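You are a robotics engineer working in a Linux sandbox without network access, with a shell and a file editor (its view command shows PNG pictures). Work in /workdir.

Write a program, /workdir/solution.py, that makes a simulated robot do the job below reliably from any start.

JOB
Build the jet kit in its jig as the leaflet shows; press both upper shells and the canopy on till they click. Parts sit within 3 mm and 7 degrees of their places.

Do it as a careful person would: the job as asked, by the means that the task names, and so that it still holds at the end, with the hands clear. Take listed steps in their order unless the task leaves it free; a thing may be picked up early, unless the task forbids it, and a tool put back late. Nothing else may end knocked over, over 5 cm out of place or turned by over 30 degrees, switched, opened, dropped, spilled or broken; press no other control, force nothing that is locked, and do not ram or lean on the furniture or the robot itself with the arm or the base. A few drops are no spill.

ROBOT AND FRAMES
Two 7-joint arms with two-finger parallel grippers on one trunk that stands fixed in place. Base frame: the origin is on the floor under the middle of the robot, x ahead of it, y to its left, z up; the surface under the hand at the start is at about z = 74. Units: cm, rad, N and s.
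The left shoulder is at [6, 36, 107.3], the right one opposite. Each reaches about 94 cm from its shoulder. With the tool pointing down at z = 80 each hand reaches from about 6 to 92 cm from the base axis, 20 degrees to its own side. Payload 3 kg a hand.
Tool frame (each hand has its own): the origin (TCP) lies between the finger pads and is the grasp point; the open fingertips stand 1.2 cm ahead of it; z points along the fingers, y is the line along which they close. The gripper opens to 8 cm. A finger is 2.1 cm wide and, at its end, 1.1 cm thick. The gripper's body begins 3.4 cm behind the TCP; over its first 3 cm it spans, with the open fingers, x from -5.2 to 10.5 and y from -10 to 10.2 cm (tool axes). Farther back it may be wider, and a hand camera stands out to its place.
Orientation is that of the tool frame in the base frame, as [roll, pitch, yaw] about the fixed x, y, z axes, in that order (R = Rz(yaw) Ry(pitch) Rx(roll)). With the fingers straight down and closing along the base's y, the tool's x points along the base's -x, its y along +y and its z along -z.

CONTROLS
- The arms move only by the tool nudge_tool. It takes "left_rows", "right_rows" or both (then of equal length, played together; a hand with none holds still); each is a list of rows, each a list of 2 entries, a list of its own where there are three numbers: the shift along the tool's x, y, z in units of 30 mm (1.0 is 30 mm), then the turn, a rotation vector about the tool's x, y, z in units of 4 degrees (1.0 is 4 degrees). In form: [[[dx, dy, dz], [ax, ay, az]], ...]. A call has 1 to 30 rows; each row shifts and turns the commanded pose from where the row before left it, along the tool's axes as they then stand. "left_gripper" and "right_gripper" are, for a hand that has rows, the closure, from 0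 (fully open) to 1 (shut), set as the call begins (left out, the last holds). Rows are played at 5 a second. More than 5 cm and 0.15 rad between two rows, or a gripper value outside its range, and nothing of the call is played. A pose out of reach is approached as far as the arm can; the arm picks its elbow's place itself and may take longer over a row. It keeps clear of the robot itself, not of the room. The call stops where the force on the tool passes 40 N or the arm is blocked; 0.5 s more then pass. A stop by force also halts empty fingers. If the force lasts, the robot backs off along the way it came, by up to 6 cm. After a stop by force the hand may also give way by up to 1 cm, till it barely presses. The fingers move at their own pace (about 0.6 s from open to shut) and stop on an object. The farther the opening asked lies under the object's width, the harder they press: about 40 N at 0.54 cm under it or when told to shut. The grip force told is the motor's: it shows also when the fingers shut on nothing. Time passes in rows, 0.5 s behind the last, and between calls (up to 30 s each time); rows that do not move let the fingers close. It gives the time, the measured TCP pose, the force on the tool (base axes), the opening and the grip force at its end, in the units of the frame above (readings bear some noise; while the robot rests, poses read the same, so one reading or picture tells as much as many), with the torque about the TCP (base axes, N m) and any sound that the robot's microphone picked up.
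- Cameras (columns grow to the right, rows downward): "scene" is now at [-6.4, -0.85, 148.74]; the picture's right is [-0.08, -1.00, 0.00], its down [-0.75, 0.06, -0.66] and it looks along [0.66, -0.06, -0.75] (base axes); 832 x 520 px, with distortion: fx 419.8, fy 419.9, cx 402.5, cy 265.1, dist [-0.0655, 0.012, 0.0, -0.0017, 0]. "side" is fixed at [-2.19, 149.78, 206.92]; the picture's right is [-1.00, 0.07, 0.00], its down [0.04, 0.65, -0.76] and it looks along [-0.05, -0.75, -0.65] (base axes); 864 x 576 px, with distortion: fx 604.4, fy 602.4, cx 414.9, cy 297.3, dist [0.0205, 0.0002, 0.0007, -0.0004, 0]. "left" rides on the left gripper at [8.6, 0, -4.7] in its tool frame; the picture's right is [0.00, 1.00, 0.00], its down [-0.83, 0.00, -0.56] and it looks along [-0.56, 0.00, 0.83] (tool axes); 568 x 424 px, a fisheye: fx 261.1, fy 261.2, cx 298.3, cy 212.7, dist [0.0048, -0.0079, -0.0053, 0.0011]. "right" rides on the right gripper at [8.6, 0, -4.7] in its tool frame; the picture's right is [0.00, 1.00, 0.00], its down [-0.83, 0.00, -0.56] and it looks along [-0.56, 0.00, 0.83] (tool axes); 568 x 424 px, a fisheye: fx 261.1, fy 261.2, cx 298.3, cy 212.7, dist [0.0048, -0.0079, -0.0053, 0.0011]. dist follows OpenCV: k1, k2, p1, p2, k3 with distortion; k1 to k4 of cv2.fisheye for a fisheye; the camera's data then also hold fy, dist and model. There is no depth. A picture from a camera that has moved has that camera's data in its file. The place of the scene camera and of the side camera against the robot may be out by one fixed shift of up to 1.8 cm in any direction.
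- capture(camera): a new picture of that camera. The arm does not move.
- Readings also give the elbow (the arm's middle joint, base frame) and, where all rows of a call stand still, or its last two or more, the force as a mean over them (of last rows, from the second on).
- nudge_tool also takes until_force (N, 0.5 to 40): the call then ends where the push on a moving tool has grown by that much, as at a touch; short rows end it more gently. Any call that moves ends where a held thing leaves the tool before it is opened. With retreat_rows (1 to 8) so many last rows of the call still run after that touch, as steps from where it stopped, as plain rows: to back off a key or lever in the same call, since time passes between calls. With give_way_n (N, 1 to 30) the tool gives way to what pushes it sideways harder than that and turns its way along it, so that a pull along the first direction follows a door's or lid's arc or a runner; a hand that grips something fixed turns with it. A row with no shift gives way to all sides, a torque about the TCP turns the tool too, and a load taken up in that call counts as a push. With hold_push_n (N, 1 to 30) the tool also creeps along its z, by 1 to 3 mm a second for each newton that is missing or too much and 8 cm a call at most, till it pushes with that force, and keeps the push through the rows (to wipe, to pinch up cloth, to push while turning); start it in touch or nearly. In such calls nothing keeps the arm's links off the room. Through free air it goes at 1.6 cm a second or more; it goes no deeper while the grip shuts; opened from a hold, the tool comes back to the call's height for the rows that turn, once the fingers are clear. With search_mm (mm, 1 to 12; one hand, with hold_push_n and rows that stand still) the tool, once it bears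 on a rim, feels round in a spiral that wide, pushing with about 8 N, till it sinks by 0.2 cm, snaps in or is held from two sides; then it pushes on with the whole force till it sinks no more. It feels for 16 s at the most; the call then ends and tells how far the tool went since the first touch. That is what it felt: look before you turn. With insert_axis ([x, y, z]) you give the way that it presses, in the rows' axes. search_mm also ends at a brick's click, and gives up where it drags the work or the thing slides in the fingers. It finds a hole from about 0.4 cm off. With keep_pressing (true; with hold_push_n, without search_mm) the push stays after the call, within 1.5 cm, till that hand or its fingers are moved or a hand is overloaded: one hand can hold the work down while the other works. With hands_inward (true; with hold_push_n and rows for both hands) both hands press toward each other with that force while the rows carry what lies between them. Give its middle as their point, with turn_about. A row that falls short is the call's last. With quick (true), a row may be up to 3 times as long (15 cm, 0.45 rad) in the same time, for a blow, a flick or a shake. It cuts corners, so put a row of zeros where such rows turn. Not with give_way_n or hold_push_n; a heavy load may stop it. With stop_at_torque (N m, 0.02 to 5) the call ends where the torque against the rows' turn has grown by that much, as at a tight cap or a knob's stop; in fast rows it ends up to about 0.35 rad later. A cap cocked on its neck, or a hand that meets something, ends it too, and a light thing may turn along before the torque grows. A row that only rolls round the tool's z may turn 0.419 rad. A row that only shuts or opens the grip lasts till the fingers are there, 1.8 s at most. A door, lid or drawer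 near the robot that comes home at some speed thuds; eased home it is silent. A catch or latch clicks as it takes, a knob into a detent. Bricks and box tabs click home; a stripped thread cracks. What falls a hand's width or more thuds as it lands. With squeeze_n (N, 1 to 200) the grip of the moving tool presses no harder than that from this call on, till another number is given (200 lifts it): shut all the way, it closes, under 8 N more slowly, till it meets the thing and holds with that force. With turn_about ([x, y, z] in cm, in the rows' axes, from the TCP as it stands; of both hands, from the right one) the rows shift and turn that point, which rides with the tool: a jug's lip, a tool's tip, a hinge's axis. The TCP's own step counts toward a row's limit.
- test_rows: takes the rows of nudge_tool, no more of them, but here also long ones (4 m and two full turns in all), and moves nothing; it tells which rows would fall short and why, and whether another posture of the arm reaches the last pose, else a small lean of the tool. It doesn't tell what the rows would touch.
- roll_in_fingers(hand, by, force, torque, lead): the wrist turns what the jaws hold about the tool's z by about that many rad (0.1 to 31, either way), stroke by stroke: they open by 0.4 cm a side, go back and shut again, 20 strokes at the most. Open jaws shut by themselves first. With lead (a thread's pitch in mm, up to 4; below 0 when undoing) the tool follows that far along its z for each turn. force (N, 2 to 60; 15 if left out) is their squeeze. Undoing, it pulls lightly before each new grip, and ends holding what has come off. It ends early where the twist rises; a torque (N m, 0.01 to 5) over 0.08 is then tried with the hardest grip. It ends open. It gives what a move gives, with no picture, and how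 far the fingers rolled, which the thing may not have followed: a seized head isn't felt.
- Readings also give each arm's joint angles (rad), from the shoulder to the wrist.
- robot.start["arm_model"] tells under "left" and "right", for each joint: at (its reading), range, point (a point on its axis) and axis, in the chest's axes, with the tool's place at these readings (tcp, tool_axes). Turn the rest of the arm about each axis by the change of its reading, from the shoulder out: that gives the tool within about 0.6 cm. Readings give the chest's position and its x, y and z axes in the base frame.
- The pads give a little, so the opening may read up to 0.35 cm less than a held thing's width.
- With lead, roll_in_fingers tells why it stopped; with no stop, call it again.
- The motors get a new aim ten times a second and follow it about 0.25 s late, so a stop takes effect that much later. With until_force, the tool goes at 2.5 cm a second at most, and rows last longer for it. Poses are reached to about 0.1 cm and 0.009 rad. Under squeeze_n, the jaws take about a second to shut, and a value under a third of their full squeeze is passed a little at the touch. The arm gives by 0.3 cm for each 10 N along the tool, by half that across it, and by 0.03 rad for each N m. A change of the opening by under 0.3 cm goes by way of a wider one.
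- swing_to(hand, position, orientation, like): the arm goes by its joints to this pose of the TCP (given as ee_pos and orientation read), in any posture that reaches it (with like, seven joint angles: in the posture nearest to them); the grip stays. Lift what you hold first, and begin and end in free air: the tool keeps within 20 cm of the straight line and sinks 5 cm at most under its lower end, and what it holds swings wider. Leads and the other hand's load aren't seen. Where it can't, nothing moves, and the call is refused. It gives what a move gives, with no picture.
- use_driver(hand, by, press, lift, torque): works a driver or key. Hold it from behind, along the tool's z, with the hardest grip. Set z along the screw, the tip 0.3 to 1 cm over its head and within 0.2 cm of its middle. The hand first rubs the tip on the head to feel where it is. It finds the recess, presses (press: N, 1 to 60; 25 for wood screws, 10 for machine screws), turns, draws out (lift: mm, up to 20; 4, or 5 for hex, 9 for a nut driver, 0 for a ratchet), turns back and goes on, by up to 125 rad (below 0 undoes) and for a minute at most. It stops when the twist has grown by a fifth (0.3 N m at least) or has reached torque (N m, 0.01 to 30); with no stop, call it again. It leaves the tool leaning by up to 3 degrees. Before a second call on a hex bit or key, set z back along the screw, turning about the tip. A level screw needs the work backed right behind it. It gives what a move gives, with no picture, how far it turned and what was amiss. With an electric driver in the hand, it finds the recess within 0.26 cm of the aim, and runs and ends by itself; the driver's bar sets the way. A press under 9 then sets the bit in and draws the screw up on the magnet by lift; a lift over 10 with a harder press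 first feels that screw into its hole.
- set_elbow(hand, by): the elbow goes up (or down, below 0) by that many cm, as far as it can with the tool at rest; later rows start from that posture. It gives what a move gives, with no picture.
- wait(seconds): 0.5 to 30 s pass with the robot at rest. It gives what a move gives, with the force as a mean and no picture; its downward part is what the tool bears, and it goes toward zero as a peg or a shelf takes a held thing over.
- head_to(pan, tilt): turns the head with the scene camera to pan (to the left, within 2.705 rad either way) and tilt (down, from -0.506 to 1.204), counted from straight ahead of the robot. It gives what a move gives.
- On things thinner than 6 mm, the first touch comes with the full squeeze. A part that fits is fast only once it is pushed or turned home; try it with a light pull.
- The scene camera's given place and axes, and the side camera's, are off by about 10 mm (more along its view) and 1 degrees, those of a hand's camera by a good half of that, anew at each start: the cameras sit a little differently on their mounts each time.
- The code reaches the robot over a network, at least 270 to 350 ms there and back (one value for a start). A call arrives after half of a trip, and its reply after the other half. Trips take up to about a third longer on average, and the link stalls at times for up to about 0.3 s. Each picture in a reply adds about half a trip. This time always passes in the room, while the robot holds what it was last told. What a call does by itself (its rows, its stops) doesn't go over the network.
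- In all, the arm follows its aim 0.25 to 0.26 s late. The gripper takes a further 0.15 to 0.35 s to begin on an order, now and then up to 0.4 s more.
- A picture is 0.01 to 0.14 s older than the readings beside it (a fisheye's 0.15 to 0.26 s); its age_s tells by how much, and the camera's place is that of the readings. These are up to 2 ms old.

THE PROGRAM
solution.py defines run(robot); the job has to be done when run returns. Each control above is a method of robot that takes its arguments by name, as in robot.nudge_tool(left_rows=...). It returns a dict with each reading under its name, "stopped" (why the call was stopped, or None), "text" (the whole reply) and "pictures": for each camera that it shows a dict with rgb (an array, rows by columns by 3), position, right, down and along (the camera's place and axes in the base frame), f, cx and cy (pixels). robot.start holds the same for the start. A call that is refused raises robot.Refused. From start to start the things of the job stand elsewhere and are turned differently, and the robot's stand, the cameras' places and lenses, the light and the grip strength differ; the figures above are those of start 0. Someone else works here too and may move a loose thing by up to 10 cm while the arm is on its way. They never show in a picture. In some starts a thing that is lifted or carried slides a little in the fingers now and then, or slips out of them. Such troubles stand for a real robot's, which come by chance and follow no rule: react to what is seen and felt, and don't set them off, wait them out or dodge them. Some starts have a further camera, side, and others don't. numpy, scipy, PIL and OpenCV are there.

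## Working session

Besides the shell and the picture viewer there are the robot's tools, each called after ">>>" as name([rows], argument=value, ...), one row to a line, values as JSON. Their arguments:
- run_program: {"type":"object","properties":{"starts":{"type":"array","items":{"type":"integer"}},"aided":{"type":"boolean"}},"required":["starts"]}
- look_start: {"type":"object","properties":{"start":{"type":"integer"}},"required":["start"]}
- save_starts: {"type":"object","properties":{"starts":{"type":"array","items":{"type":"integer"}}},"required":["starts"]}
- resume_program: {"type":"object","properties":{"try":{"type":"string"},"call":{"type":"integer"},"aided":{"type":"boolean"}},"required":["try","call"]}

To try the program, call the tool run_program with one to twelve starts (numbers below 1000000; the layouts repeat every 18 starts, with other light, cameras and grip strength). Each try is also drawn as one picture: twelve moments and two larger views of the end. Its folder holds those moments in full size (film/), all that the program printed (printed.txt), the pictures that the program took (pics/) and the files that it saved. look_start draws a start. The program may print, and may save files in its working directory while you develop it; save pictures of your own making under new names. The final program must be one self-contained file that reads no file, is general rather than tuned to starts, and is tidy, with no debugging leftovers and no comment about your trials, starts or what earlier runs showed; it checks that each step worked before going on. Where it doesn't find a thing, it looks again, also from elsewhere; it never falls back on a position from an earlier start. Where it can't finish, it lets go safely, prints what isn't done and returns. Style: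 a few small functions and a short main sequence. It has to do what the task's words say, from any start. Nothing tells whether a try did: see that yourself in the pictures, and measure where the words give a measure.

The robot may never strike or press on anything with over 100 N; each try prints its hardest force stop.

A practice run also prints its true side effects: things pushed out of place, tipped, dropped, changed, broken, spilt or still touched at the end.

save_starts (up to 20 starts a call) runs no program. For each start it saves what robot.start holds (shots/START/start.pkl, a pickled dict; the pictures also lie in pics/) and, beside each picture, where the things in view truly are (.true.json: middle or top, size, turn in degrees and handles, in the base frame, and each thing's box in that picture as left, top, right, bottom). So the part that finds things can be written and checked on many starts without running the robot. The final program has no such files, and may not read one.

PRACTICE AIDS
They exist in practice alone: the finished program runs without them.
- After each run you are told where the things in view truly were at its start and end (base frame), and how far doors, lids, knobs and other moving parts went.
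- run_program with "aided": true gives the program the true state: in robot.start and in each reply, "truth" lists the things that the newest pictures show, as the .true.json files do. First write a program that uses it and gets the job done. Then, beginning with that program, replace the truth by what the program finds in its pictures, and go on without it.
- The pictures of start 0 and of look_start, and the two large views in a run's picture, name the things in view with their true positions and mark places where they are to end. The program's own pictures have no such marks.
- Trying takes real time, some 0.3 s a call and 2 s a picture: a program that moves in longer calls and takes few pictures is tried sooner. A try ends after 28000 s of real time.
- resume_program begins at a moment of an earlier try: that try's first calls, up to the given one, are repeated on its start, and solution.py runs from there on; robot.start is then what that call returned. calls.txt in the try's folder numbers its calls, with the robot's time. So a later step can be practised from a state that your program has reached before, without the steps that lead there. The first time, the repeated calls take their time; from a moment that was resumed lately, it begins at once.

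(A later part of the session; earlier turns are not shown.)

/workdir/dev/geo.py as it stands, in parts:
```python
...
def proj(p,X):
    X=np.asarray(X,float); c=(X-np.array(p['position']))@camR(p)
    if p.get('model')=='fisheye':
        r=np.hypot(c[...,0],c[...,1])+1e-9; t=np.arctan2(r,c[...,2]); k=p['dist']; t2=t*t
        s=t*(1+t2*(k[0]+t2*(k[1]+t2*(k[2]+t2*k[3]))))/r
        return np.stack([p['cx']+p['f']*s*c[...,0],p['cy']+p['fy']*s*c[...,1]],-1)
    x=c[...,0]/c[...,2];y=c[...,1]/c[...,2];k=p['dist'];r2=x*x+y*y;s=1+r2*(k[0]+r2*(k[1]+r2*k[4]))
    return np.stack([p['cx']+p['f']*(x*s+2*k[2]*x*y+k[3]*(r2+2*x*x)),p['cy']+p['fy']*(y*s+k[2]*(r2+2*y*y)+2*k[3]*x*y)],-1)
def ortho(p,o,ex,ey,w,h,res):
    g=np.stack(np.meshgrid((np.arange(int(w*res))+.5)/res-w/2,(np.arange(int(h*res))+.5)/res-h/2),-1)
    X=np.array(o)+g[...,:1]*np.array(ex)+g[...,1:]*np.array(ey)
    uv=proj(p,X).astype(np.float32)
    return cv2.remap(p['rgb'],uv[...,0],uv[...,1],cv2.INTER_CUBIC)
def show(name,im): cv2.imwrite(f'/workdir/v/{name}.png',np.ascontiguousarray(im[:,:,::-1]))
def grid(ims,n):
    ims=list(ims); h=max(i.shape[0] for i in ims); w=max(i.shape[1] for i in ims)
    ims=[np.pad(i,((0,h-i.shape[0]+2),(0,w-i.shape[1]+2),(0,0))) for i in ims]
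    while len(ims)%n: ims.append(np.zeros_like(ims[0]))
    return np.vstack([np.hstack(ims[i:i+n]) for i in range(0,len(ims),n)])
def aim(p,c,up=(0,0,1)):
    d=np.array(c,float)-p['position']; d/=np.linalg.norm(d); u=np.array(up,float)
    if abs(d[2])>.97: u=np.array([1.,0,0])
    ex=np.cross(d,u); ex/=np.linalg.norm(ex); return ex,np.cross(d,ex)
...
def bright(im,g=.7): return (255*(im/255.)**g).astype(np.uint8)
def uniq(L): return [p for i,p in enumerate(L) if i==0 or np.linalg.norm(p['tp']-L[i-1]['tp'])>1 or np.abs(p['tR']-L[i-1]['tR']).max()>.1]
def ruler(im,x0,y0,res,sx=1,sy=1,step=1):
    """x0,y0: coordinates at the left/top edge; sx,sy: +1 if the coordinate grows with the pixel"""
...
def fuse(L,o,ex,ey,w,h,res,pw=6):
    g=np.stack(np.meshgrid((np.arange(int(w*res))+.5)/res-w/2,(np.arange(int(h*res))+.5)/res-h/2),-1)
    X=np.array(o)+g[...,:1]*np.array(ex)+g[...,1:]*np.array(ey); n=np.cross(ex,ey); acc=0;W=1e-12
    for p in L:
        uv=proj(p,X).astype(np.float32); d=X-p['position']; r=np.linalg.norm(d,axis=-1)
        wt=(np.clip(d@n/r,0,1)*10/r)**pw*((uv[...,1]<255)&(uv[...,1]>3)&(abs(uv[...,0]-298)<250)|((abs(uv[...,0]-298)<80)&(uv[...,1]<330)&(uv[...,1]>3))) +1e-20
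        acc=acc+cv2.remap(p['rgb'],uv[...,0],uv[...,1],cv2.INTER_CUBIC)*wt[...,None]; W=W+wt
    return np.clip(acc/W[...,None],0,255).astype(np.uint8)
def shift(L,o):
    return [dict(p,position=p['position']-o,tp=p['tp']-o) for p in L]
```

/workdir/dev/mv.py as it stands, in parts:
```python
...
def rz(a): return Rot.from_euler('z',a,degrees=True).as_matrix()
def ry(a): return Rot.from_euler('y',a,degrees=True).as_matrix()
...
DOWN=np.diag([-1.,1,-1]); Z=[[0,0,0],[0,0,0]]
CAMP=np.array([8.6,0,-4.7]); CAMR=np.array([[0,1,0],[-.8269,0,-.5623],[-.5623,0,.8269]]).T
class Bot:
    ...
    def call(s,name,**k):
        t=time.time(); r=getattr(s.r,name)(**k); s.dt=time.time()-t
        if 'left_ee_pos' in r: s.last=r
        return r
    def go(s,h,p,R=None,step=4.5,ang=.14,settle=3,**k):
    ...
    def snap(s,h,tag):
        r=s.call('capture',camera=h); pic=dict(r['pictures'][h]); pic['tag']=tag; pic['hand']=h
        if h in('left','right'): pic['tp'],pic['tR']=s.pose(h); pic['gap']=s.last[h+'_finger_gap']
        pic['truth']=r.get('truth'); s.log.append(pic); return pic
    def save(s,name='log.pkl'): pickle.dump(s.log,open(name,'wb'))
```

View /workdir/v/a.png

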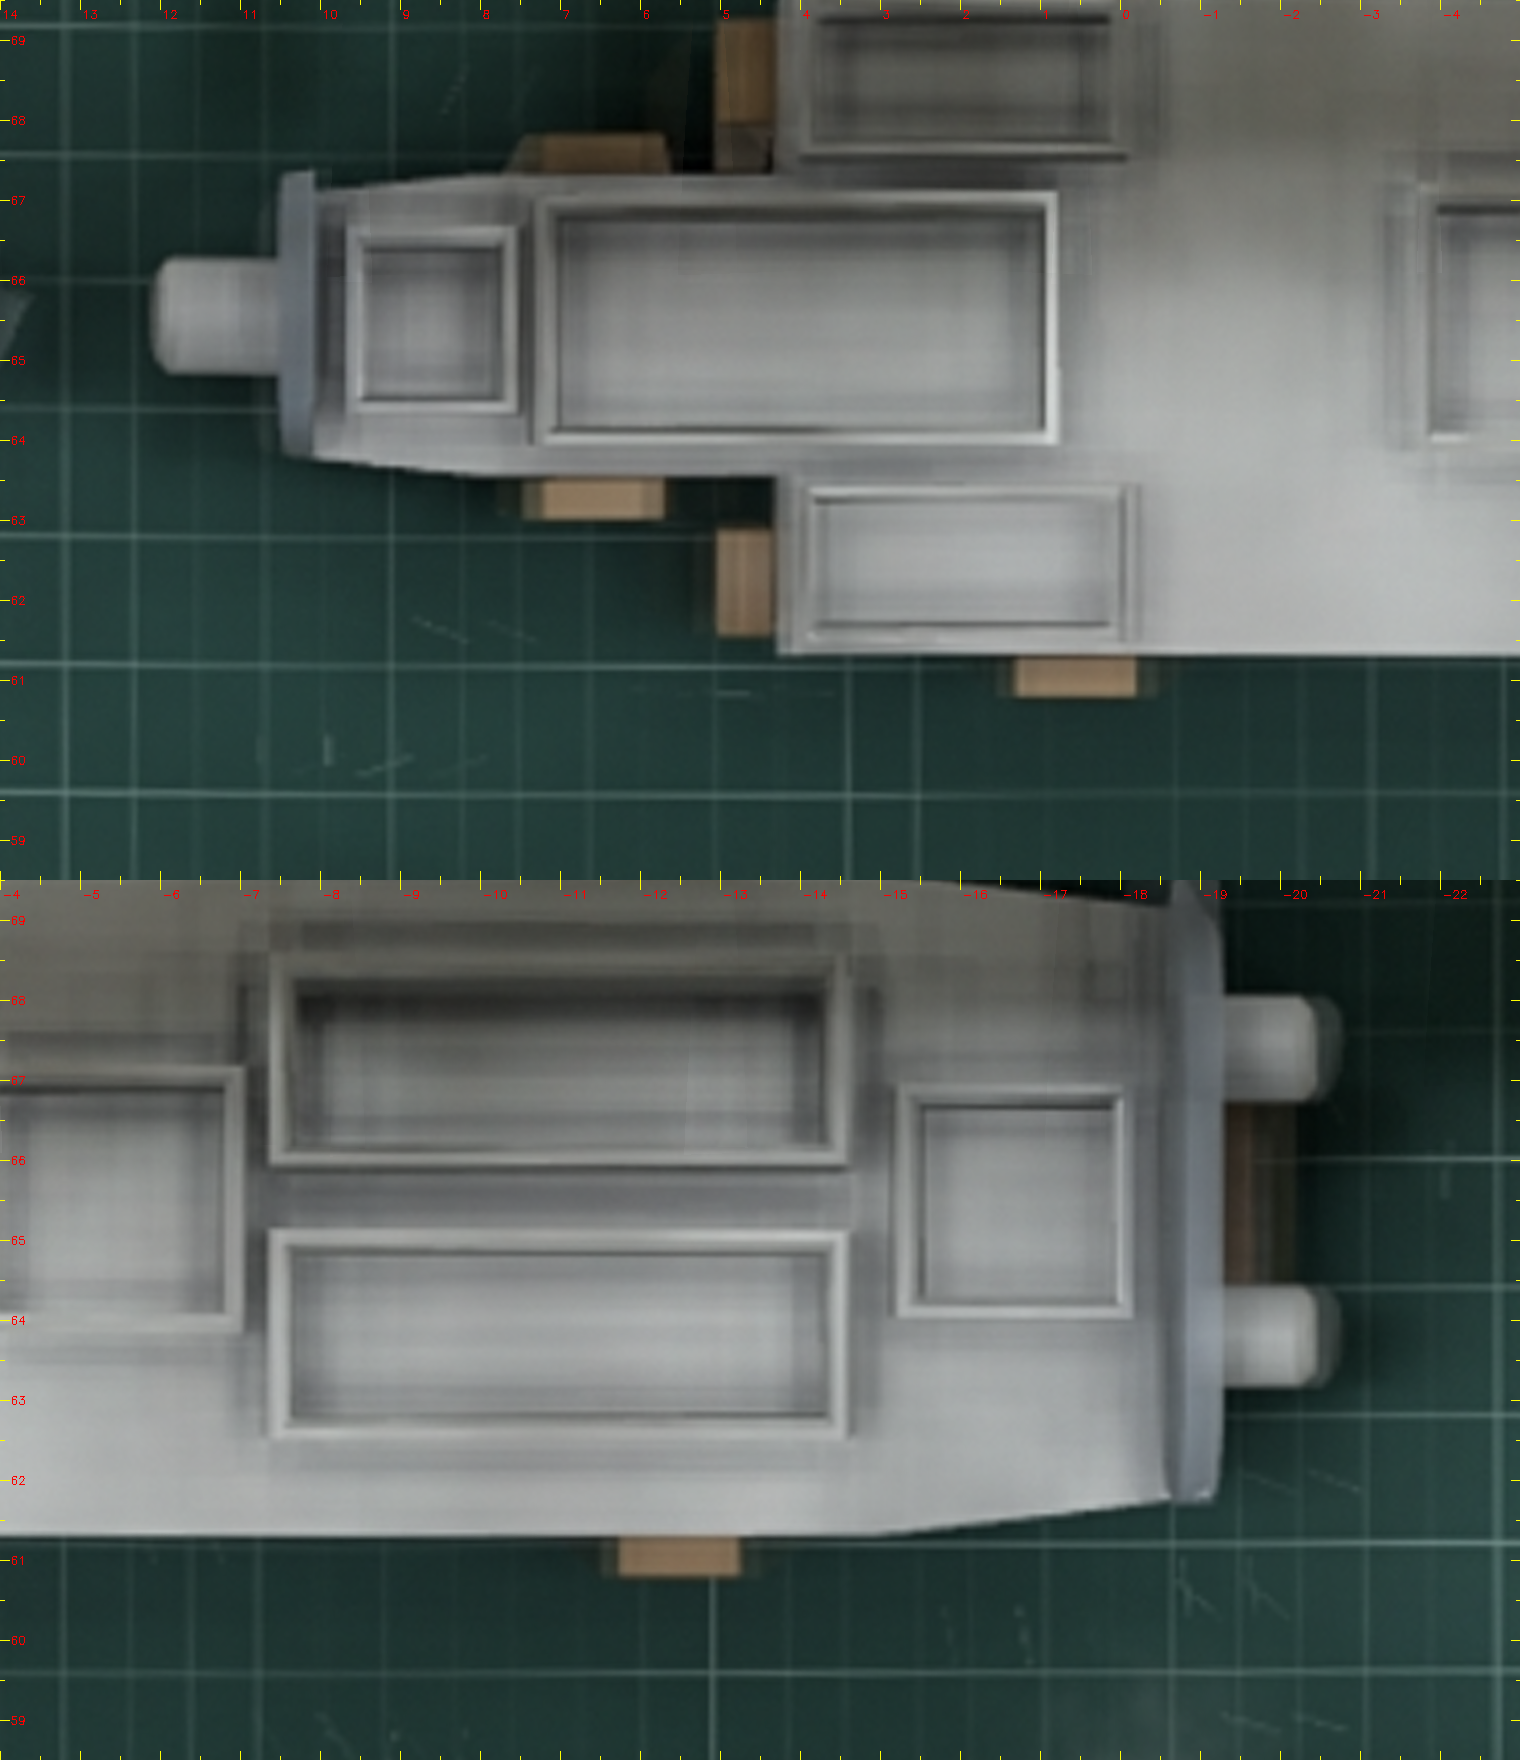

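```bash
cd /workdir; cat > dev/mesh.py <<'E'
import sys; sys.path.insert(0,'/workdir/dev')
from geo import *
np.set_printoptions(precision=3,suppress=True,linewidth=170)
def loft(rings,col,caps=True):
    rings=np.array(rings,float); m,n=rings.shape[:2]; cols=[col]*(m-1) if isinstance(col,str) else col
    F=[([i*n+j,i*n+(j+1)%n,(i+1)*n+(j+1)%n,(i+1)*n+j],cols[i]) for i in range(m-1) for j in range(n)]
    if caps: F+=[(list(range(n)),cols[0]),(list(range((m-1)*n,m*n)),cols[-1])]
    return rings.reshape(-1,3),F
def rect(x0,x1,y0,y1,z): return [(x0,y0,z),(x1,y0,z),(x1,y1,z),(x0,y1,z)]
def box(x0,x1,y0,y1,z0,z1,col): return loft([rect(x0,x1,y0,y1,z0),rect(x0,x1,y0,y1,z1)],col)
def cbox(x,y,lx,ly,z0,z1,col): return box(x-lx/2,x+lx/2,y-ly/2,y+ly/2,z0,z1,col)
def crect(x,y,lx,ly,z): return rect(x-lx/2,x+lx/2,y-ly/2,y+ly/2,z)
def lathe(prof,col,y=0,z=0,n=20,caps=True):
    a=np.arange(n)*2*np.pi/n
    return loft([np.c_[np.full(n,x),y+r*np.cos(a),z+r*np.sin(a)] for x,r in prof],col,caps)
def side(poly,y0,y1,col): return loft([[(x,y,z) for x,z in poly] for y in(y0,y1)],col)
def plan(poly,z0,z1,col): return loft([[(x,y,z) for x,y in poly] for z in(z0,z1)],col)
class Mesh:
    def __init__(s,prims,step=.2):
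        V=[];F=[];s.col=[];k=0
        for v,f in prims:
            V.append(v); F+=[[i+k for i in a] for a,c in f]; s.col+=[c for a,c in f]; k+=len(v)
        s.V=V=np.vstack(V); s.F=F; E={}
        s.tri=np.array([(f[0],f[i],f[i+1]) for f in F for i in range(1,len(f)-1)])
        N=np.array([np.cross(V[f]-V[f[0]],np.roll(V[f],-1,0)-V[f[0]]).sum(0) for f in F]); N/=np.linalg.norm(N,axis=1,keepdims=True)+1e-12
        for i,f in enumerate(F):
            for a,b in zip(f,f[1:]+f[:1]): E.setdefault((min(a,b),max(a,b)),[]).append(i)
        C=np.array([V[f].mean(0) for f in F]); rows=[]
        for (a,b),fs in E.items():
            l=np.linalg.norm(V[b]-V[a])
            if l<.06: continue
            t=(V[b]-V[a])/l; w=[np.cross(N[f],t) for f in(fs[0],fs[-1])]; w=[u*np.sign(u@(C[f]-V[a])) for u,f in zip(w,(fs[0],fs[-1]))]
            sharp=w[0]@w[1]>-.8 or s.col[fs[0]]!=s.col[fs[-1]]; n=max(1,round(l/step))
            rows+=[(a,b,(i+.5)/n,sharp,l/n,*t,*w[0],*w[1]) for i in range(n)]
        r=np.array(rows); s.a,s.b=r[:,0].astype(int),r[:,1].astype(int); s.t=r[:,2:3]; s.sharp=r[:,3]>0; s.len=r[:,4]; s.T,s.W0,s.W1=r[:,5:8],r[:,8:11],r[:,11:14]
        s.P=s.pts(V)
    def pts(s,V): return V[s.a]*(1-s.t)+V[s.b]*s.t
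    def visible(s,eye,extra=None):
        n=np.cross(s.P-eye,s.T); sil=(n*s.W0).sum(1)*(n*s.W1).sum(1)>0
        i=np.nonzero(sil|s.sharp)[0]; tr=s.V[s.tri]
        if extra is not None: tr=np.concatenate([tr,extra])
        i=i[~hidden(s.P[i],eye,tr)]; return i,sil[i]
def hidden(P,eye,tr):
    a,b,c=(tr-eye).astype(np.float32).transpose(1,0,2); p=(P-eye).astype(np.float32)
    n=np.cross(b-a,c-a); d=(n*a).sum(1); sg=np.sign(d)[:,None]
    hit=(p@(np.cross(a,b-a)*sg).T>0)&(p@(np.cross(b,c-b)*sg).T>0)&(p@(np.cross(c,a-c)*sg).T>0)&(p@(n*sg).T*.996>abs(d))
    return hit.any(1)
def pose(p=(0,0,0),yaw=0,R=None):
    T=np.eye(4); T[:3,:3]=Rot.from_euler('z',yaw,degrees=True).as_matrix() if R is None else R; T[:3,3]=p; return T
def xf(T,P): return P@T[:3,:3].T+T[:3,3]
def prep(p):
    if 'img' not in p:
        im=p['rgb']; op=cv2.morphologyEx(im,cv2.MORPH_OPEN,np.ones((4,4),np.uint8)[:3,:3]); op=cv2.morphologyEx(im,cv2.MORPH_OPEN,cv2.getStructuringElement(2,(5,5))).astype(np.float32)
        g=(op[...,1]>1.3*op[...,0])&(op[...,2]>1.15*op[...,0])
        p['img']=np.where(cv2.erode(g.astype(np.uint8),np.ones((3,3),np.uint8))[...,None]>0,op,im).astype(np.float32)
    return p['img']
def free(p,uv):
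    u,v=uv.T; du=abs(u-298)
    return (v>4)&(np.hypot(u-298,v-212)<265)&((v<262)|((du<75)&(v<370)&(p.get('gap',8)>7))|((du>150)&(v<300)))
def profiles(p,X,Tn,R):
    uv=proj(p,X); t=proj(p,X+.01*Tn)-uv; sc=np.linalg.norm(t,axis=1); t/=sc[:,None]+1e-9; n=np.c_[-t[:,1],t[:,0]]
    g=np.stack([((proj(p,X+.01*e)-uv)*n).sum(1)*100 for e in np.eye(3)],1)
    d=np.arange(-R-.5,R+.6,.5); im=prep(p); acc=0
    for k in(-1,0,1):
        q=(uv[:,None]+n[:,None]*d[:,None]+k*t[:,None]).astype(np.float32); acc=acc+cv2.remap(im,q[...,0],q[...,1],cv2.INTER_LINEAR)/3
    G=np.linalg.norm(acc[:,2:]-acc[:,:-2],axis=2)/(acc.mean((1,2))[:,None]+25)
    return uv,n,g,d[1:-1],G,sc*100
def peaks(G,d):
    m=(G[:,1:-1]>=G[:,:-2])&(G[:,1:-1]>G[:,2:]); off=.25*(G[:,:-2]-G[:,2:])/np.minimum(G[:,:-2]-2*G[:,1:-1]+G[:,2:],-1e-9)
    return d[1:-1]+np.where(m,off,0), np.where(m,G[:,1:-1]**2/(G[:,1:-1]**2+.12**2),0)
def solve(J,D,S,w0,prior,sigmas):
    x=np.zeros(J.shape[1])
    for sg in sigmas:
        r=D-(J@x)[:,None]; k=S*np.exp(-.5*(r/sg)**2); tot=k.sum(1); w=w0*tot/(tot+.15); tg=(k*D).sum(1)/(tot+1e-12)
        H=(J.T*w)@J; x=np.linalg.solve(H+prior,(J.T*w)@tg)
    return x,H,(w0*np.minimum(tot,1)).sum()/w0.sum()
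def fit(build,par,names,L,T,dof=range(6),its=(5,3,2,2),verbose=True,step=.2,reg=30):
    par=dict(par); dof=list(dof); T=T.copy()
    for R in its:
        M=Mesh(build(par),step); dP=[M.pts(np.vstack([v for v,f in build({**par,k:par[k]+.01})]))-M.P for k in names]; Js=[];Ds=[];Ss=[];Ws=[]
        for p in L:
            i,sil=M.visible(xf(np.linalg.inv(T),p['position'])); X=xf(T,M.P[i]); ok=free(p,proj(p,X)); i=i[ok];X=X[ok]
            if len(i)<3: continue
            uv,n,g,d,G,sc=profiles(p,X,M.T[i]@T[:3,:3].T,R); gl=g@T[:3,:3]
            J=np.c_[gl,np.cross(M.P[i],gl)][:,dof]
            if names: J=np.c_[J,np.stack([(gl*q[i]).sum(1)*100 for q in dP],1)]
            D,S=peaks(G,d); Js.append(J);Ds.append(D);Ss.append(S);Ws.append(np.minimum(sc*M.len[i]/3,1))
        J,D,S,w=map(np.concatenate,(Js,Ds,Ss,Ws))
        x,H,sup=solve(J,D,S,w,np.eye(J.shape[1])*reg,np.geomspace(R*.45,.6,10))
        e=np.zeros(6); e[dof]=x[:len(dof)]; T=T@pose(e[:3],R=Rot.from_rotvec(e[3:]).as_matrix())
        for k,v in zip(names,x[len(dof):]): par[k]+=v
    if verbose:
        print('sup %.2f'%sup,'pos',T[:3,3],'rpy',Rot.from_matrix(T[:3,:3]).as_euler('xyz',degrees=True).round(1))
        sd=np.sqrt(np.diag(np.linalg.inv(H+np.eye(len(H)))))[len(dof):]
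        if names: print(', '.join(f'{k}={par[k]:.2f}'+('?' if s>.02 else '') for k,s in zip(names,sd)))
    return par,T
def overlay(M,T,p,w,h,res,c=None,gamma=.8,col=(255,0,255)):
    c=T[:3,3] if c is None else np.array(c,float); ex,ey=aim(p,c); im=np.ascontiguousarray(bright(ortho(p,c,ex,ey,w,h,res),gamma))
    i,sil=M.visible(xf(np.linalg.inv(T),p['position'])); X=xf(T,M.P[i]); n=np.cross(ex,ey); d=X-p['position']
    Y=p['position']+d*(((c-p['position'])@n)/(d@n))[:,None]-c
    for u,v in zip((Y@ex+w/2)*res-.5,(Y@ey+h/2)*res-.5):
        if 0<=u<im.shape[1]-1 and 0<=v<im.shape[0]-1: im[int(u*0+v):int(v)+2,int(u):int(u)+2]=col
    return im
def load(run,off=(0,0)): return shift(uniq(pickle.load(open(f'/workdir/dev/c_{run}.pkl','rb'))),np.array([*off,0]))
def near(L,c,r=20): return [p for p in L if np.linalg.norm(p['position']-c)<r and free(p,proj(p,np.array([c],float)))[0]]
E
cat > dev/m_hull.py <<'E'
from mesh import *
def pocket(q,k,x,y,col='w'):
    lx,ly,h,wl=q[k+'lx'],q[k+'ly'],q[k+'h'],q[k+'w']; z=q['deck']
    return loft([crect(x,y,lx+2*wl,ly+2*wl,z),crect(x,y,lx+2*wl,ly+2*wl,z+h),crect(x,y,lx,ly,z+h),crect(x,y,lx,ly,z)],col,False)
def hull(q):
    z=q['deck']; P=[]
    P.append(plan([(q['x0'],-q['w0']),(q['x1'],-q['w1']),(q['x2']+.1,-q['w1']),(q['x2']+.1,q['w1']),(q['x1'],q['w1']),(q['x0'],q['w0'])],z-q['th'],z,'w'))
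    P.append(plan([(q['x2'],-q['w2']),(q['x3'],-q['w2']),(q['x4'],-q['w4']),(q['x4'],q['w4']),(q['x3'],q['w2']),(q['x2'],q['w2'])],z-q['th'],z,'w'))
    for k in'btsa': P.append(pocket(q,k,q[k+'x'],0))
    for k in'ie': P+=[pocket(q,k,q[k+'x'],s*q[k+'y']) for s in(-1,1)]
    P.append(lathe([(q['np0'],q['npr']-.15),(q['np0']+.2,q['npr']),(q['x0']-.4,q['npr'])],'w',0,q['npz']))
    P+=[lathe([(q['tp0'],q['tpr']-.15),(q['tp0']-.2,q['tpr']),(q['x4']+.4,q['tpr'])],'w',s*q['tpy'],q['tpz']) for s in(-1,1)]
    def arch(w,h,e,x):
        a=np.linspace(0,np.pi,15); return [(x,w*np.sign(np.cos(t))*abs(np.cos(t))**e,z+h*np.sin(t)**e) for t in a]+[(x,-w,z-q['th']),(x,w,z-q['th'])]
    P.append(loft([arch(q['nbw'],q['nbh'],q['nbe'],x) for x in(q['nb0'],q['nb1'])],'g'))
    P.append(loft([arch(q['tbw'],q['tbh'],q['tbe'],x) for x in(q['tb0'],q['tb1'])],'g'))
    return P
Q=dict(deck=2.5,th=.5,x0=-10,x1=-8,x2=-4.3,x3=15,x4=18.6,w0=1.7,w1=1.95,w2=4.3,w4=3.8,np0=-12,npr=.7,npz=3.7,tp0=20.4,tpr=.6,tpy=1.7,tpz=3.6,
 nbw=1.7,nbh=2.6,nbe=.7,nb0=-10.4,nb1=-10,tbw=3.8,tbh=2.8,tbe=.5,tb0=18.6,tb1=19,
 bx=-8.57,blx=1.75,bly=1.95,bh=.5,bw=.2,tx=-4.02,tlx=6.15,tly=2.75,th_=0,tw=.2,ix=-1.95,iy=3.05,ilx=3.7,ily=1.65,ih=.4,iw=.2,sx=5.4,slx=2.95,sly=2.85,sh=.5,sw=.2,
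 ex=11,ey=1.7,elx=6.8,ely=2.15,eh=.8,ew=.2,ax=16.65,alx=2.5,aly=2.5,ah=.4,aw=.2)
Q.pop('th_')
E
sed -i "s/q\['th'\]/q['thick']/g; s/deck=2.5,th=.5/deck=2.5,thick=.5,th=.5/" dev/m_hull.py
cat > /tmp/a.py <<'E'
import sys; sys.path.insert(0,'dev')
from m_hull import *
L=load('006_start15',(-15,5))[:33]
T=pose([65.5,0,75],-90)
q,T=fit(hull,Q,list(Q),L,T,dof=[1,5],its=(5,4,3,2,2),step=.3)
pickle.dump((q,T),open('dev/hull.pkl','wb'))
M=Mesh(hull(q))
show('a',grid([overlay(M,T,L[15],14,7,54,[65.5,6,78]),overlay(M,T,L[11],14,7,54,[65.5,-14,78]),overlay(M,T,L[18],14,7,54,[65.5,7,78]),overlay(M,T,L[26],14,7,54,[65.5,-16,78])],2))
E
time python3 /tmp/a.py
```

```text
sup 0.60 pos [65.502  0.    75.   ] rpy [  0.   0. -90.]
deck=2.63, thick=0.57, th=0.35, x0=-10.07, x1=-8.01?, x2=-4.21, x3=15.00?, x4=18.59, w0=1.73, w1=1.95, w2=4.31, w4=3.85, np0=-12.02, npr=0.70, npz=3.40, tp0=20.50, tpr=0.60, tpy=1.70, tpz=3.87, nbw=1.72, nbh=2.38, nbe=0.60, nb0=-10.41, nb1=-10.05, tbw=3.71, tbh=2.62, tbe=0.40, tb0=18.59, tb1=19.00, bx=-8.59, blx=1.80, bly=1.95, bh=0.36, bw=0.15, tx=-4.01, tlx=6.15, tly=2.78, tw=0.13, ix=-1.91, iy=3.09, ilx=3.81, ily=1.72, ih=0.25, iw=0.00, sx=5.39, slx=2.89, sly=2.96, sh=0.45, sw=0.13, ex=10.99, ey=1.70, elx=6.71, ely=2.11, eh=0.68, ew=0.23, ax=16.65, alx=2.58, aly=2.57, ah=0.30, aw=0.02
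real	0m13.898s
user	0m23.263s
sys	0m0.950s
```

View /workdir/v/a.png

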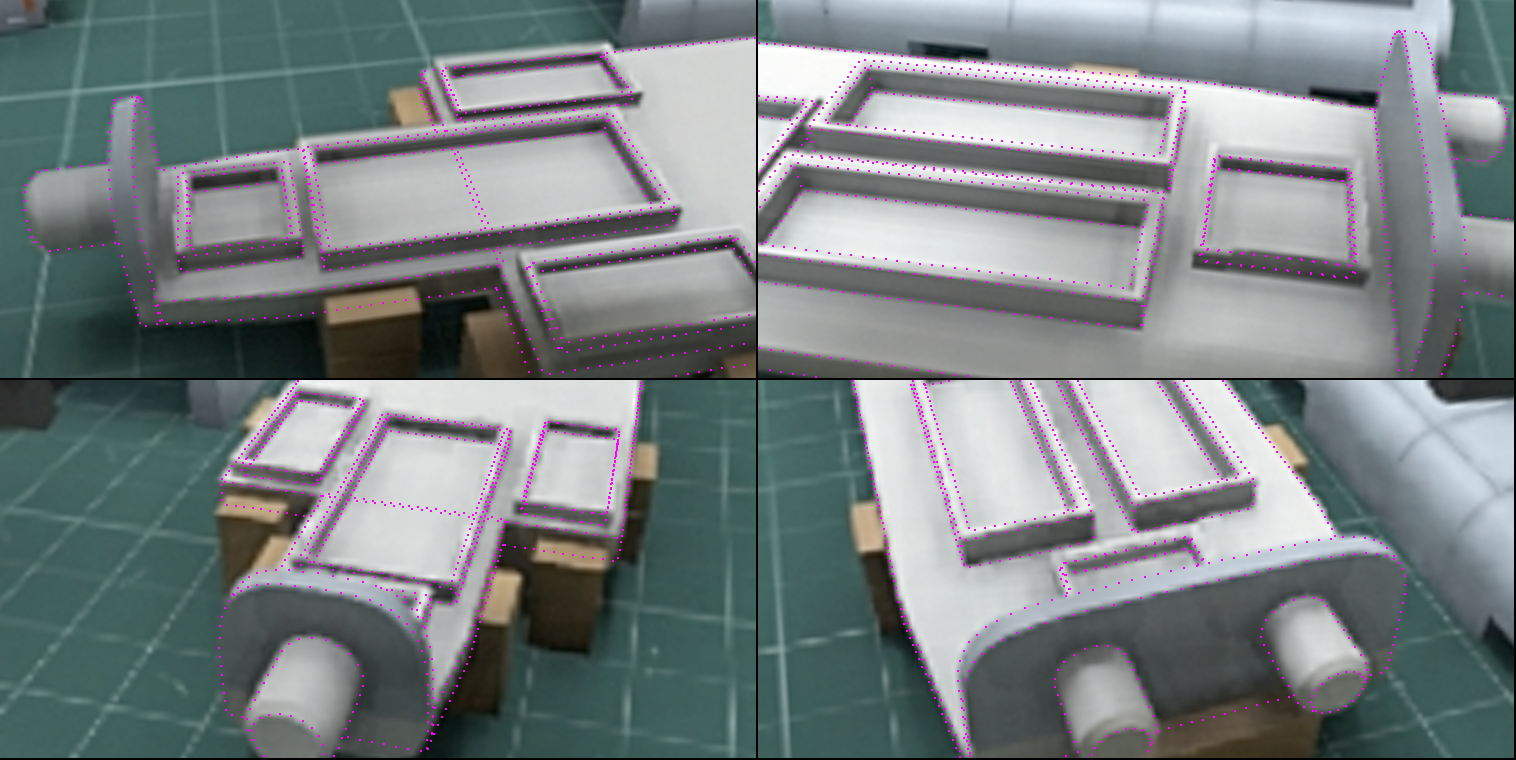

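```bash
cd /workdir
cat > /tmp/a.py <<'E'
import sys; sys.path.insert(0,'dev')
from m_hull import *
L=load('007_start10')
def top(P,T,z,w,h,res,cx=0,cy=0,pw=14): 
    return ruler(bright(fuse(P,xf(T,np.array([cx,cy,z])),T[:3,0],-T[:3,1],w,h,res,pw),.8),cx-w/2,cy+h/2,res,1,-1)
def sid(P,T,y,w,h,res,cx=0,cz=0,pw=14,flip=False):
    if flip: return ruler(bright(fuse(P,xf(T,np.array([cx,y,cz])),-T[:3,0],-T[:3,2],w,h,res,pw),.8)[:,::-1],cx-w/2,cz+h/2,res,1,-1)
    return ruler(bright(fuse(P,xf(T,np.array([cx,y,cz])),T[:3,0],-T[:3,2],w,h,res,pw),.8),cx-w/2,cz+h/2,res,1,-1)
tg=lambda L,t:[p for p in L if p['tag']==t]
a=top(tg(L,'tail'),pose([51.7,42.1,75],0),.8,20,7.5,40)
b=top(tg(L,'front'),pose([36,42.3,75],-70),3,14,7.5,40,-1,0)
c=top(tg(L,'canopy'),pose([45,49,74],-20),.5,10,7.5,40,-3,3)
R=load('007_start12',(-10,5))
d=top(tg(R,'swing')+tg(R,'pwing'),pose([71.7,-41,75],-90),1.65,12,14,40)
e=top(tg(R,'swing')+tg(R,'pwing'),pose([72.8,-31,75],-90),1.65,12,14,40)
f=sid(tg(R,'fin'),pose([57.3,-41.9,75],-90),0,8,7,50,0,3)
show('a',grid([np.hstack([a,b]),np.hstack([d,e,grid([c[:200],f],1)[:560] if 0 else np.pad(f,((0,210),(0,0),(0,0)))]),c],1))
E
time python3 /tmp/a.py
```

```text
real	0m6.431s
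user	0m5.741s
sys	0m1.127s
```

View /workdir/v/a.png

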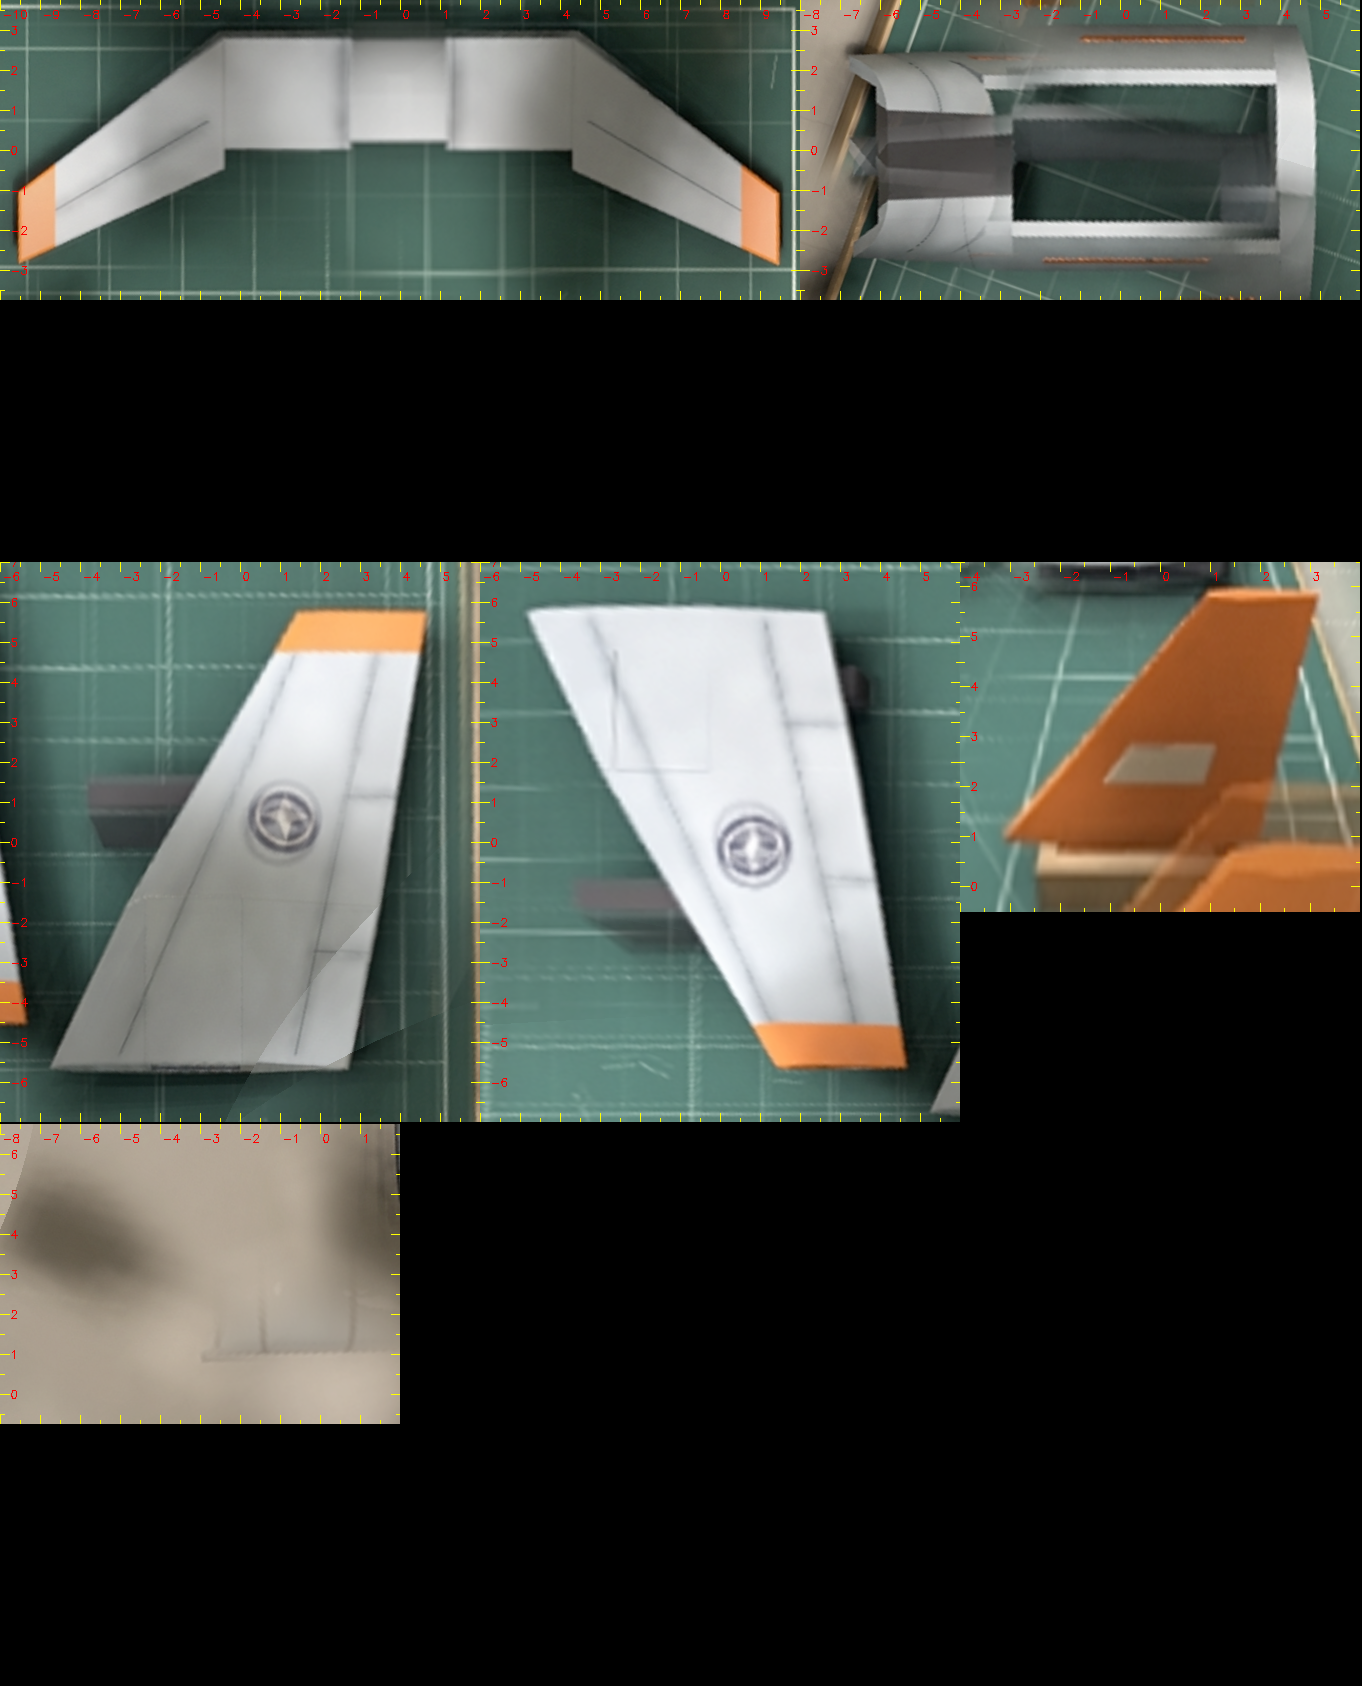

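```bash
cd /workdir; cat >> dev/mv.py <<'E'
from scipy.optimize import least_squares
def fk(model,q):
    R=np.eye(3); t=np.array([0,0,107.3]); pts=[]
    for a,p,d in zip(np.array(model['axis']),np.array(model['point']),q-np.array(model['at'])):
        pts.append(R@p+t); Q=Rot.from_rotvec(a/np.linalg.norm(a)*d).as_matrix(); t=t+R@(p-Q@p); R=R@Q
    return R@model['tcp']+t,R@np.array(model['tool_axes']).T,np.array(pts)
def ik(model,p,R):
    lo,hi=np.array(model['range']).T; lo=lo+.12; hi=hi-.12; lo[3]+=.25; best=None
    az=np.arctan2(p[1]-model['point'][0][1],p[0]-6)*model['axis'][0][2]
    def f(q):
        a,B,_=fk(model,q); return np.r_[a-p,30*Rot.from_matrix(B@R.T).as_rotvec(),.05*q[2],.01*q[4]]
    for j7 in(-2.6,-.8,1):
        s=least_squares(f,np.clip([az,.3,0,1.8,0,1,j7],lo+.01,hi-.01),bounds=(lo,hi),max_nfev=40)
        if best is None or s.cost<best.cost: best=s
    return best.x,np.linalg.norm(best.fun[:6])
def swing(s,h,p,R):
    p=np.array(p,float); q,e=ik(s.r.start['arm_model'][h] if 'arm_model' in s.r.start else s.model[h],p,R); t0=s.last['time_s']
    try: r=s.call('swing_to',hand=h,position=p.tolist(),orientation=Rot.from_matrix(R).as_euler('xyz').tolist(),like=q.tolist())
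    except s.r.Refused as x: print('REFUSED',p,round(e,2),q,x); return False
    s.cmd[h]=(p,R); pm,Rm=s.pose(h)
    if s.verbose: print('swing',round(e,2),q,np.array(r[h+'_joint angles'])-q,pm-p,round(Rot.from_matrix(R.T@Rm).magnitude(),3),round(r['time_s']-t0,1),round(s.dt,1),r['stopped'])
    return True
Bot.swing=swing; Bot.verbose=False
E
cat > /tmp/x.py <<'E'
def run(robot):
    b=Bot(robot); b.verbose=True
    T=robot.start['truth']
    w=[t for t in T if t['name']=='port kit wing'][0]
    o=np.array(w['centre'])-[72.8,-31,76.7]
    h='right'
    b.swing('left',[35,50,100],DOWN)
    def V(t,d,az,tilt,tag):
        R=rz(az)@ry(34.2-tilt)@DOWN; p=np.array(t,float)-d*(R@CAMR)[:,2]-R@CAMP
        p0,R0=b.cmd[h]; b.go(h,[p0[0],p0[1],max(p0[2],92)],settle=0)
        if b.swing(h,[p[0],p[1],max(p[2],92)],R): b.go(h,p); b.snap(h,tag)
    c=o+[76,-9,77.5]
    for a in[(c,18,0,0),(c+[0,6,0],15,0,0),(c-[0,6,0],15,0,0),(c+[0,5,0],16,0,45),(c-[0,5,0],16,0,45),(c-[0,9,0],13,90,55),(c-[0,9,0],14,60,60),(c-[0,7,1],11,90,30),(c+[0,10,0],14,-90,55),(c+[0,10,0],15,-70,66),(c,19,180,25)]: V(*a,'rear')
    c=o+[66,-41,76.7]
    for a in[(c+[0,1,0],13,-35,60),(c+[0,1,0],10,-60,55),(c+[0,1,0],19,0,55),(c+[5,0,0],14,0,0),(c+[5,0,0],14,90,50),(c+[5,0,0],14,-90,50),(c+[5,0,0],14,180,40)]: V(*a,'swing')
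    b.verbose=False
    c=o+[77,-30,76.7]
    for a in[(c,13,120,55),(c,13,-110,50),(c-[4,1,0],14,0,50),(c-[4,1,0],14,90,50)]: V(*a,'pwing')
    c=o+[52.5,-41.9,78]
    for a in[(c,14,0,66),(c,12,20,50),(c,12,70,55),(c,13,-40,55)]: V(*a,'fin')
    # the other gripper
    b.go(h,[50,-20,100],settle=0); b.swing('left',[45,15,95],DOWN); b.go('left',[45,15,95]); 
    for a in[([45,15,99],30,90,85),([45,15,99],30,45,85),([45,15,97],27,120,75)]: V(*a,'grip'); b.log[-1]['other']=b.pose('left')
    b.swing('left',[45,15,95],rz(-90)@DOWN); b.go('left',[45,15,95],grip=.8)
    for a in[([45,15,99],33,90,85),([45,15,97],30,90,100)]: V(*a,'grip'); b.log[-1]['other']=b.pose('left')
    b.save()
    b.swing(h,[55,-15,90],rz(90)@DOWN)
    rng=np.random.default_rng(0)
    for i in range(8):
        t=np.array([55,-15,88])+rng.uniform(-3,3,3); E=[]
        b.go(h,t); E.append(b.pose(h)[0]-t)
        for k in range(3): b.go(h,b.cmd[h][0]-E[-1],settle=1); E.append(b.pose(h)[0]-t)
        r=Rot.from_matrix(b.pose(h)[1]@b.cmd[h][1].T).as_rotvec()
        b.go(h,b.cmd[h][0]-[0,0,1.5],step=.3); E.append(b.pose(h)[0]-t+[0,0,1.5])
        print(' '.join(str((e*100).round().astype(int).tolist()).replace(' ','') for e in E),r)
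E
cat dev/mv.py /tmp/x.py > solution.py
```

```text
(no output)
```

>>> run_program(starts=[12], aided=true)

```text
start 12: the program ran to its end; ended at 318 s after 165 calls; force stops 0; side effects: none; picture: runs/008_start12/film.png
truly, at the start (base frame, cm): nose ballast middle [40.3, -2.9, 75.7], turned -108.0 degrees; cockpit tub middle [38.1, 4.3, 76.0], turned 42.0 degrees; ejection seat middle [44.8, 32.2, 76.5], turned -175.0 degrees; ejection seat middle [39.1, -32.8, 76.5], turned 156.0 degrees; air intake middle [70.8, 24.9, 76.1], turned -76.0 degrees; jet engine middle [44.5, -6.2, 76.0], turned -180.0 degrees; exhaust nozzle middle [43.0, -24.1, 76.1], turned 18.0 degrees; port kit wing middle [62.8, -26.0, 76.7], turned -90.0 degrees; tail fin middle [42.5, -36.9, 77.9], turned -90.0 degrees; air intake middle [70.4, 12.7, 76.1], turned 174.0 degrees; jet engine middle [44.5, -16.0, 76.0], turned -180.0 degrees; exhaust nozzle middle [43.0, -29.9, 76.1], turned 18.0 degrees; starboard kit wing middle [61.7, -36.0, 76.7], turned -90.0 degrees; tail fin middle [47.3, -36.9, 77.9], turned -90.0 degrees; spar carrier middle [55.0, 23.4, 76.2], turned 65.0 degrees; tailplane middle [68.4, 39.7, 75.9], turned 116.0 degrees
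truly, at the end (base frame, cm): nose ballast middle [40.3, -2.9, 75.7], turned -108.0 degrees; cockpit tub middle [38.1, 4.3, 76.0], turned 42.0 degrees; ejection seat middle [44.8, 32.2, 76.5], turned -175.0 degrees; ejection seat middle [39.1, -32.8, 76.5], turned 156.0 degrees; air intake middle [70.8, 24.9, 76.1], turned -76.0 degrees; jet engine middle [44.5, -6.2, 76.0], turned -180.0 degrees; exhaust nozzle middle [43.0, -24.1, 76.1], turned 18.0 degrees; port kit wing middle [62.8, -26.0, 76.7], turned -90.0 degrees; tail fin middle [42.5, -36.9, 77.9], turned -90.0 degrees; air intake middle [70.4, 12.7, 76.1], turned 174.0 degrees; jet engine middle [44.5, -16.0, 76.0], turned -180.0 degrees; exhaust nozzle middle [43.0, -29.9, 76.1], turned 18.0 degrees; starboard kit wing middle [61.7, -36.0, 76.7], turned -90.0 degrees; tail fin middle [47.3, -36.9, 77.9], turned -90.0 degrees; spar carrier middle [55.0, 23.4, 76.2], turned 65.0 degrees; tailplane middle [68.4, 39.7, 75.9], turned 116.0 degrees
-0.053  0.001  0.059  0.004 -0.037 -0.008  0.026] [-0.04  -0.038 -0.01 ] 0.006 4.6 1.8 None
swing 0.0 [ 0.319  0.333  0.016  2.128  0.732  0.432 -1.348] [-0.003 -0.001  0.005  0.003 -0.001 -0.006  0.006] [-0.041 -0.026  0.   ] 0.006 2.3 0.9 None
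swing 0.0 [ 0.449  0.521 -0.002  1.728 -0.082  0.926 -1.074] [-0.004  0.003  0.004 -0.005 -0.     0.006  0.001] [0.02 0.04 0.01] 0.004 2.8 1.2 None
swing 0.0 [ 1.18   1.37  -1.318  0.817  0.916  1.668  1.957] [-0.014 -0.044  0.095  0.005 -0.094 -0.031  0.019] [ 0.03  -0.012  0.   ] 0.002 5.7 2.3 None
swing 0.0 [ 1.141  1.108 -0.708  0.941  0.105  1.433  1.901] [ 0.     0.002 -0.004  0.     0.003 -0.    -0.   ] [ 0.02  -0.052 -0.03 ] 0.002 2.8 1.1 None
swing 0.0 [ 0.503  0.51  -0.003  1.795 -0.117  0.699 -2.558] [-0.04   0.001  0.043 -0.003 -0.038  0.004  0.026] [0.004 0.01  0.02 ] 0.004 7.7 2.7 None
swing 0.0 [ 0.003  0.018 -0.001  2.57  -0.973  0.308  1.515] [ 0.172 -0.002 -0.172  0.001  0.017 -0.001 -0.012] [ 0.005 -0.034  0.07 ] 0.002 7.0 2.9 None
swing 0.0 [ 0.033  0.082 -0.003  2.442 -0.659  0.536  1.636] [ 0.14   0.002 -0.14   0.001  0.024 -0.005 -0.018] [-0.018  0.013  0.   ] 0.004 2.1 0.8 None
swing 0.0 [ 0.011 -0.104  0.002  2.811 -0.061  0.072  0.073] [ 0.062  0.001 -0.07   0.001 -0.032 -0.007  0.021] [ 0.018  0.01  -0.04 ] 0.003 3.7 1.5 None
swing 0.0 [ 0.     0.692 -0.     1.409 -0.     1.638  0.   ] [ 0.012  0.004 -0.016 -0.004  0.007  0.004 -0.005] [-0.017  0.03  -0.07 ] 0.003 3.8 1.5 None
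swing 0.0 [-0.085  0.234  0.005  2.185  0.392  0.785 -1.939] [-0.044  0.002  0.044  0.    -0.01  -0.001  0.009] [ 0.01   0.022 -0.03 ] 0.004 4.2 2.0 None
swing 0.0 [ 0.749  0.295 -0.678  2.197 -0.135  0.741  1.761] [ 0.012  0.002 -0.013  0.004  0.004 -0.006 -0.003] [ 0.01  -0.002  0.   ] 0.004 6.8 2.8 None
swing 0.0 [-0.243  0.264  0.249  2.13  -0.085  0.859 -3.082] [ 0.009  0.001 -0.01  -0.004  0.005  0.005 -0.002] [0.049 0.01  0.01 ] 0.005 8.1 2.7 None
[-6,-12,4] [4,1,4] [-2,11,-2] [0,-3,-2] [-1,-2,-6] [-0.002 -0.002  0.003]
[-8,-5,6] [3,6,-5] [3,5,-5] [4,-6,6] [-2,-10,8] [-0.002 -0.002  0.003]
[7,-12,-10] [6,0,6] [-4,12,7] [-1,1,-6] [-10,3,-7] [-0.002 -0.002  0.003]
[-10,3,-6] [1,1,3] [1,2,3] [1,2,3] [9,0,0] [-0.002 -0.002  0.003]
[-6,8,-9] [11,-6,5] [-10,3,5] [2,-7,-6] [4,4,6] [-0.002 -0.002  0.003]
[13,-12,3] [0,-3,3] [0,-4,3] [-11,7,3] [-16,25,2] [ 0.    -0.     0.002]
[-10,8,2] [0,-1,1] [0,-1,1] [0,-1,1] [-2,-1,-7] [ 0.    -0.     0.002]
[-20,-3,-11] [2,6,11] [10,5,0] [0,-3,0] [9,-3,8] [ 0.    -0.     0.002]
```

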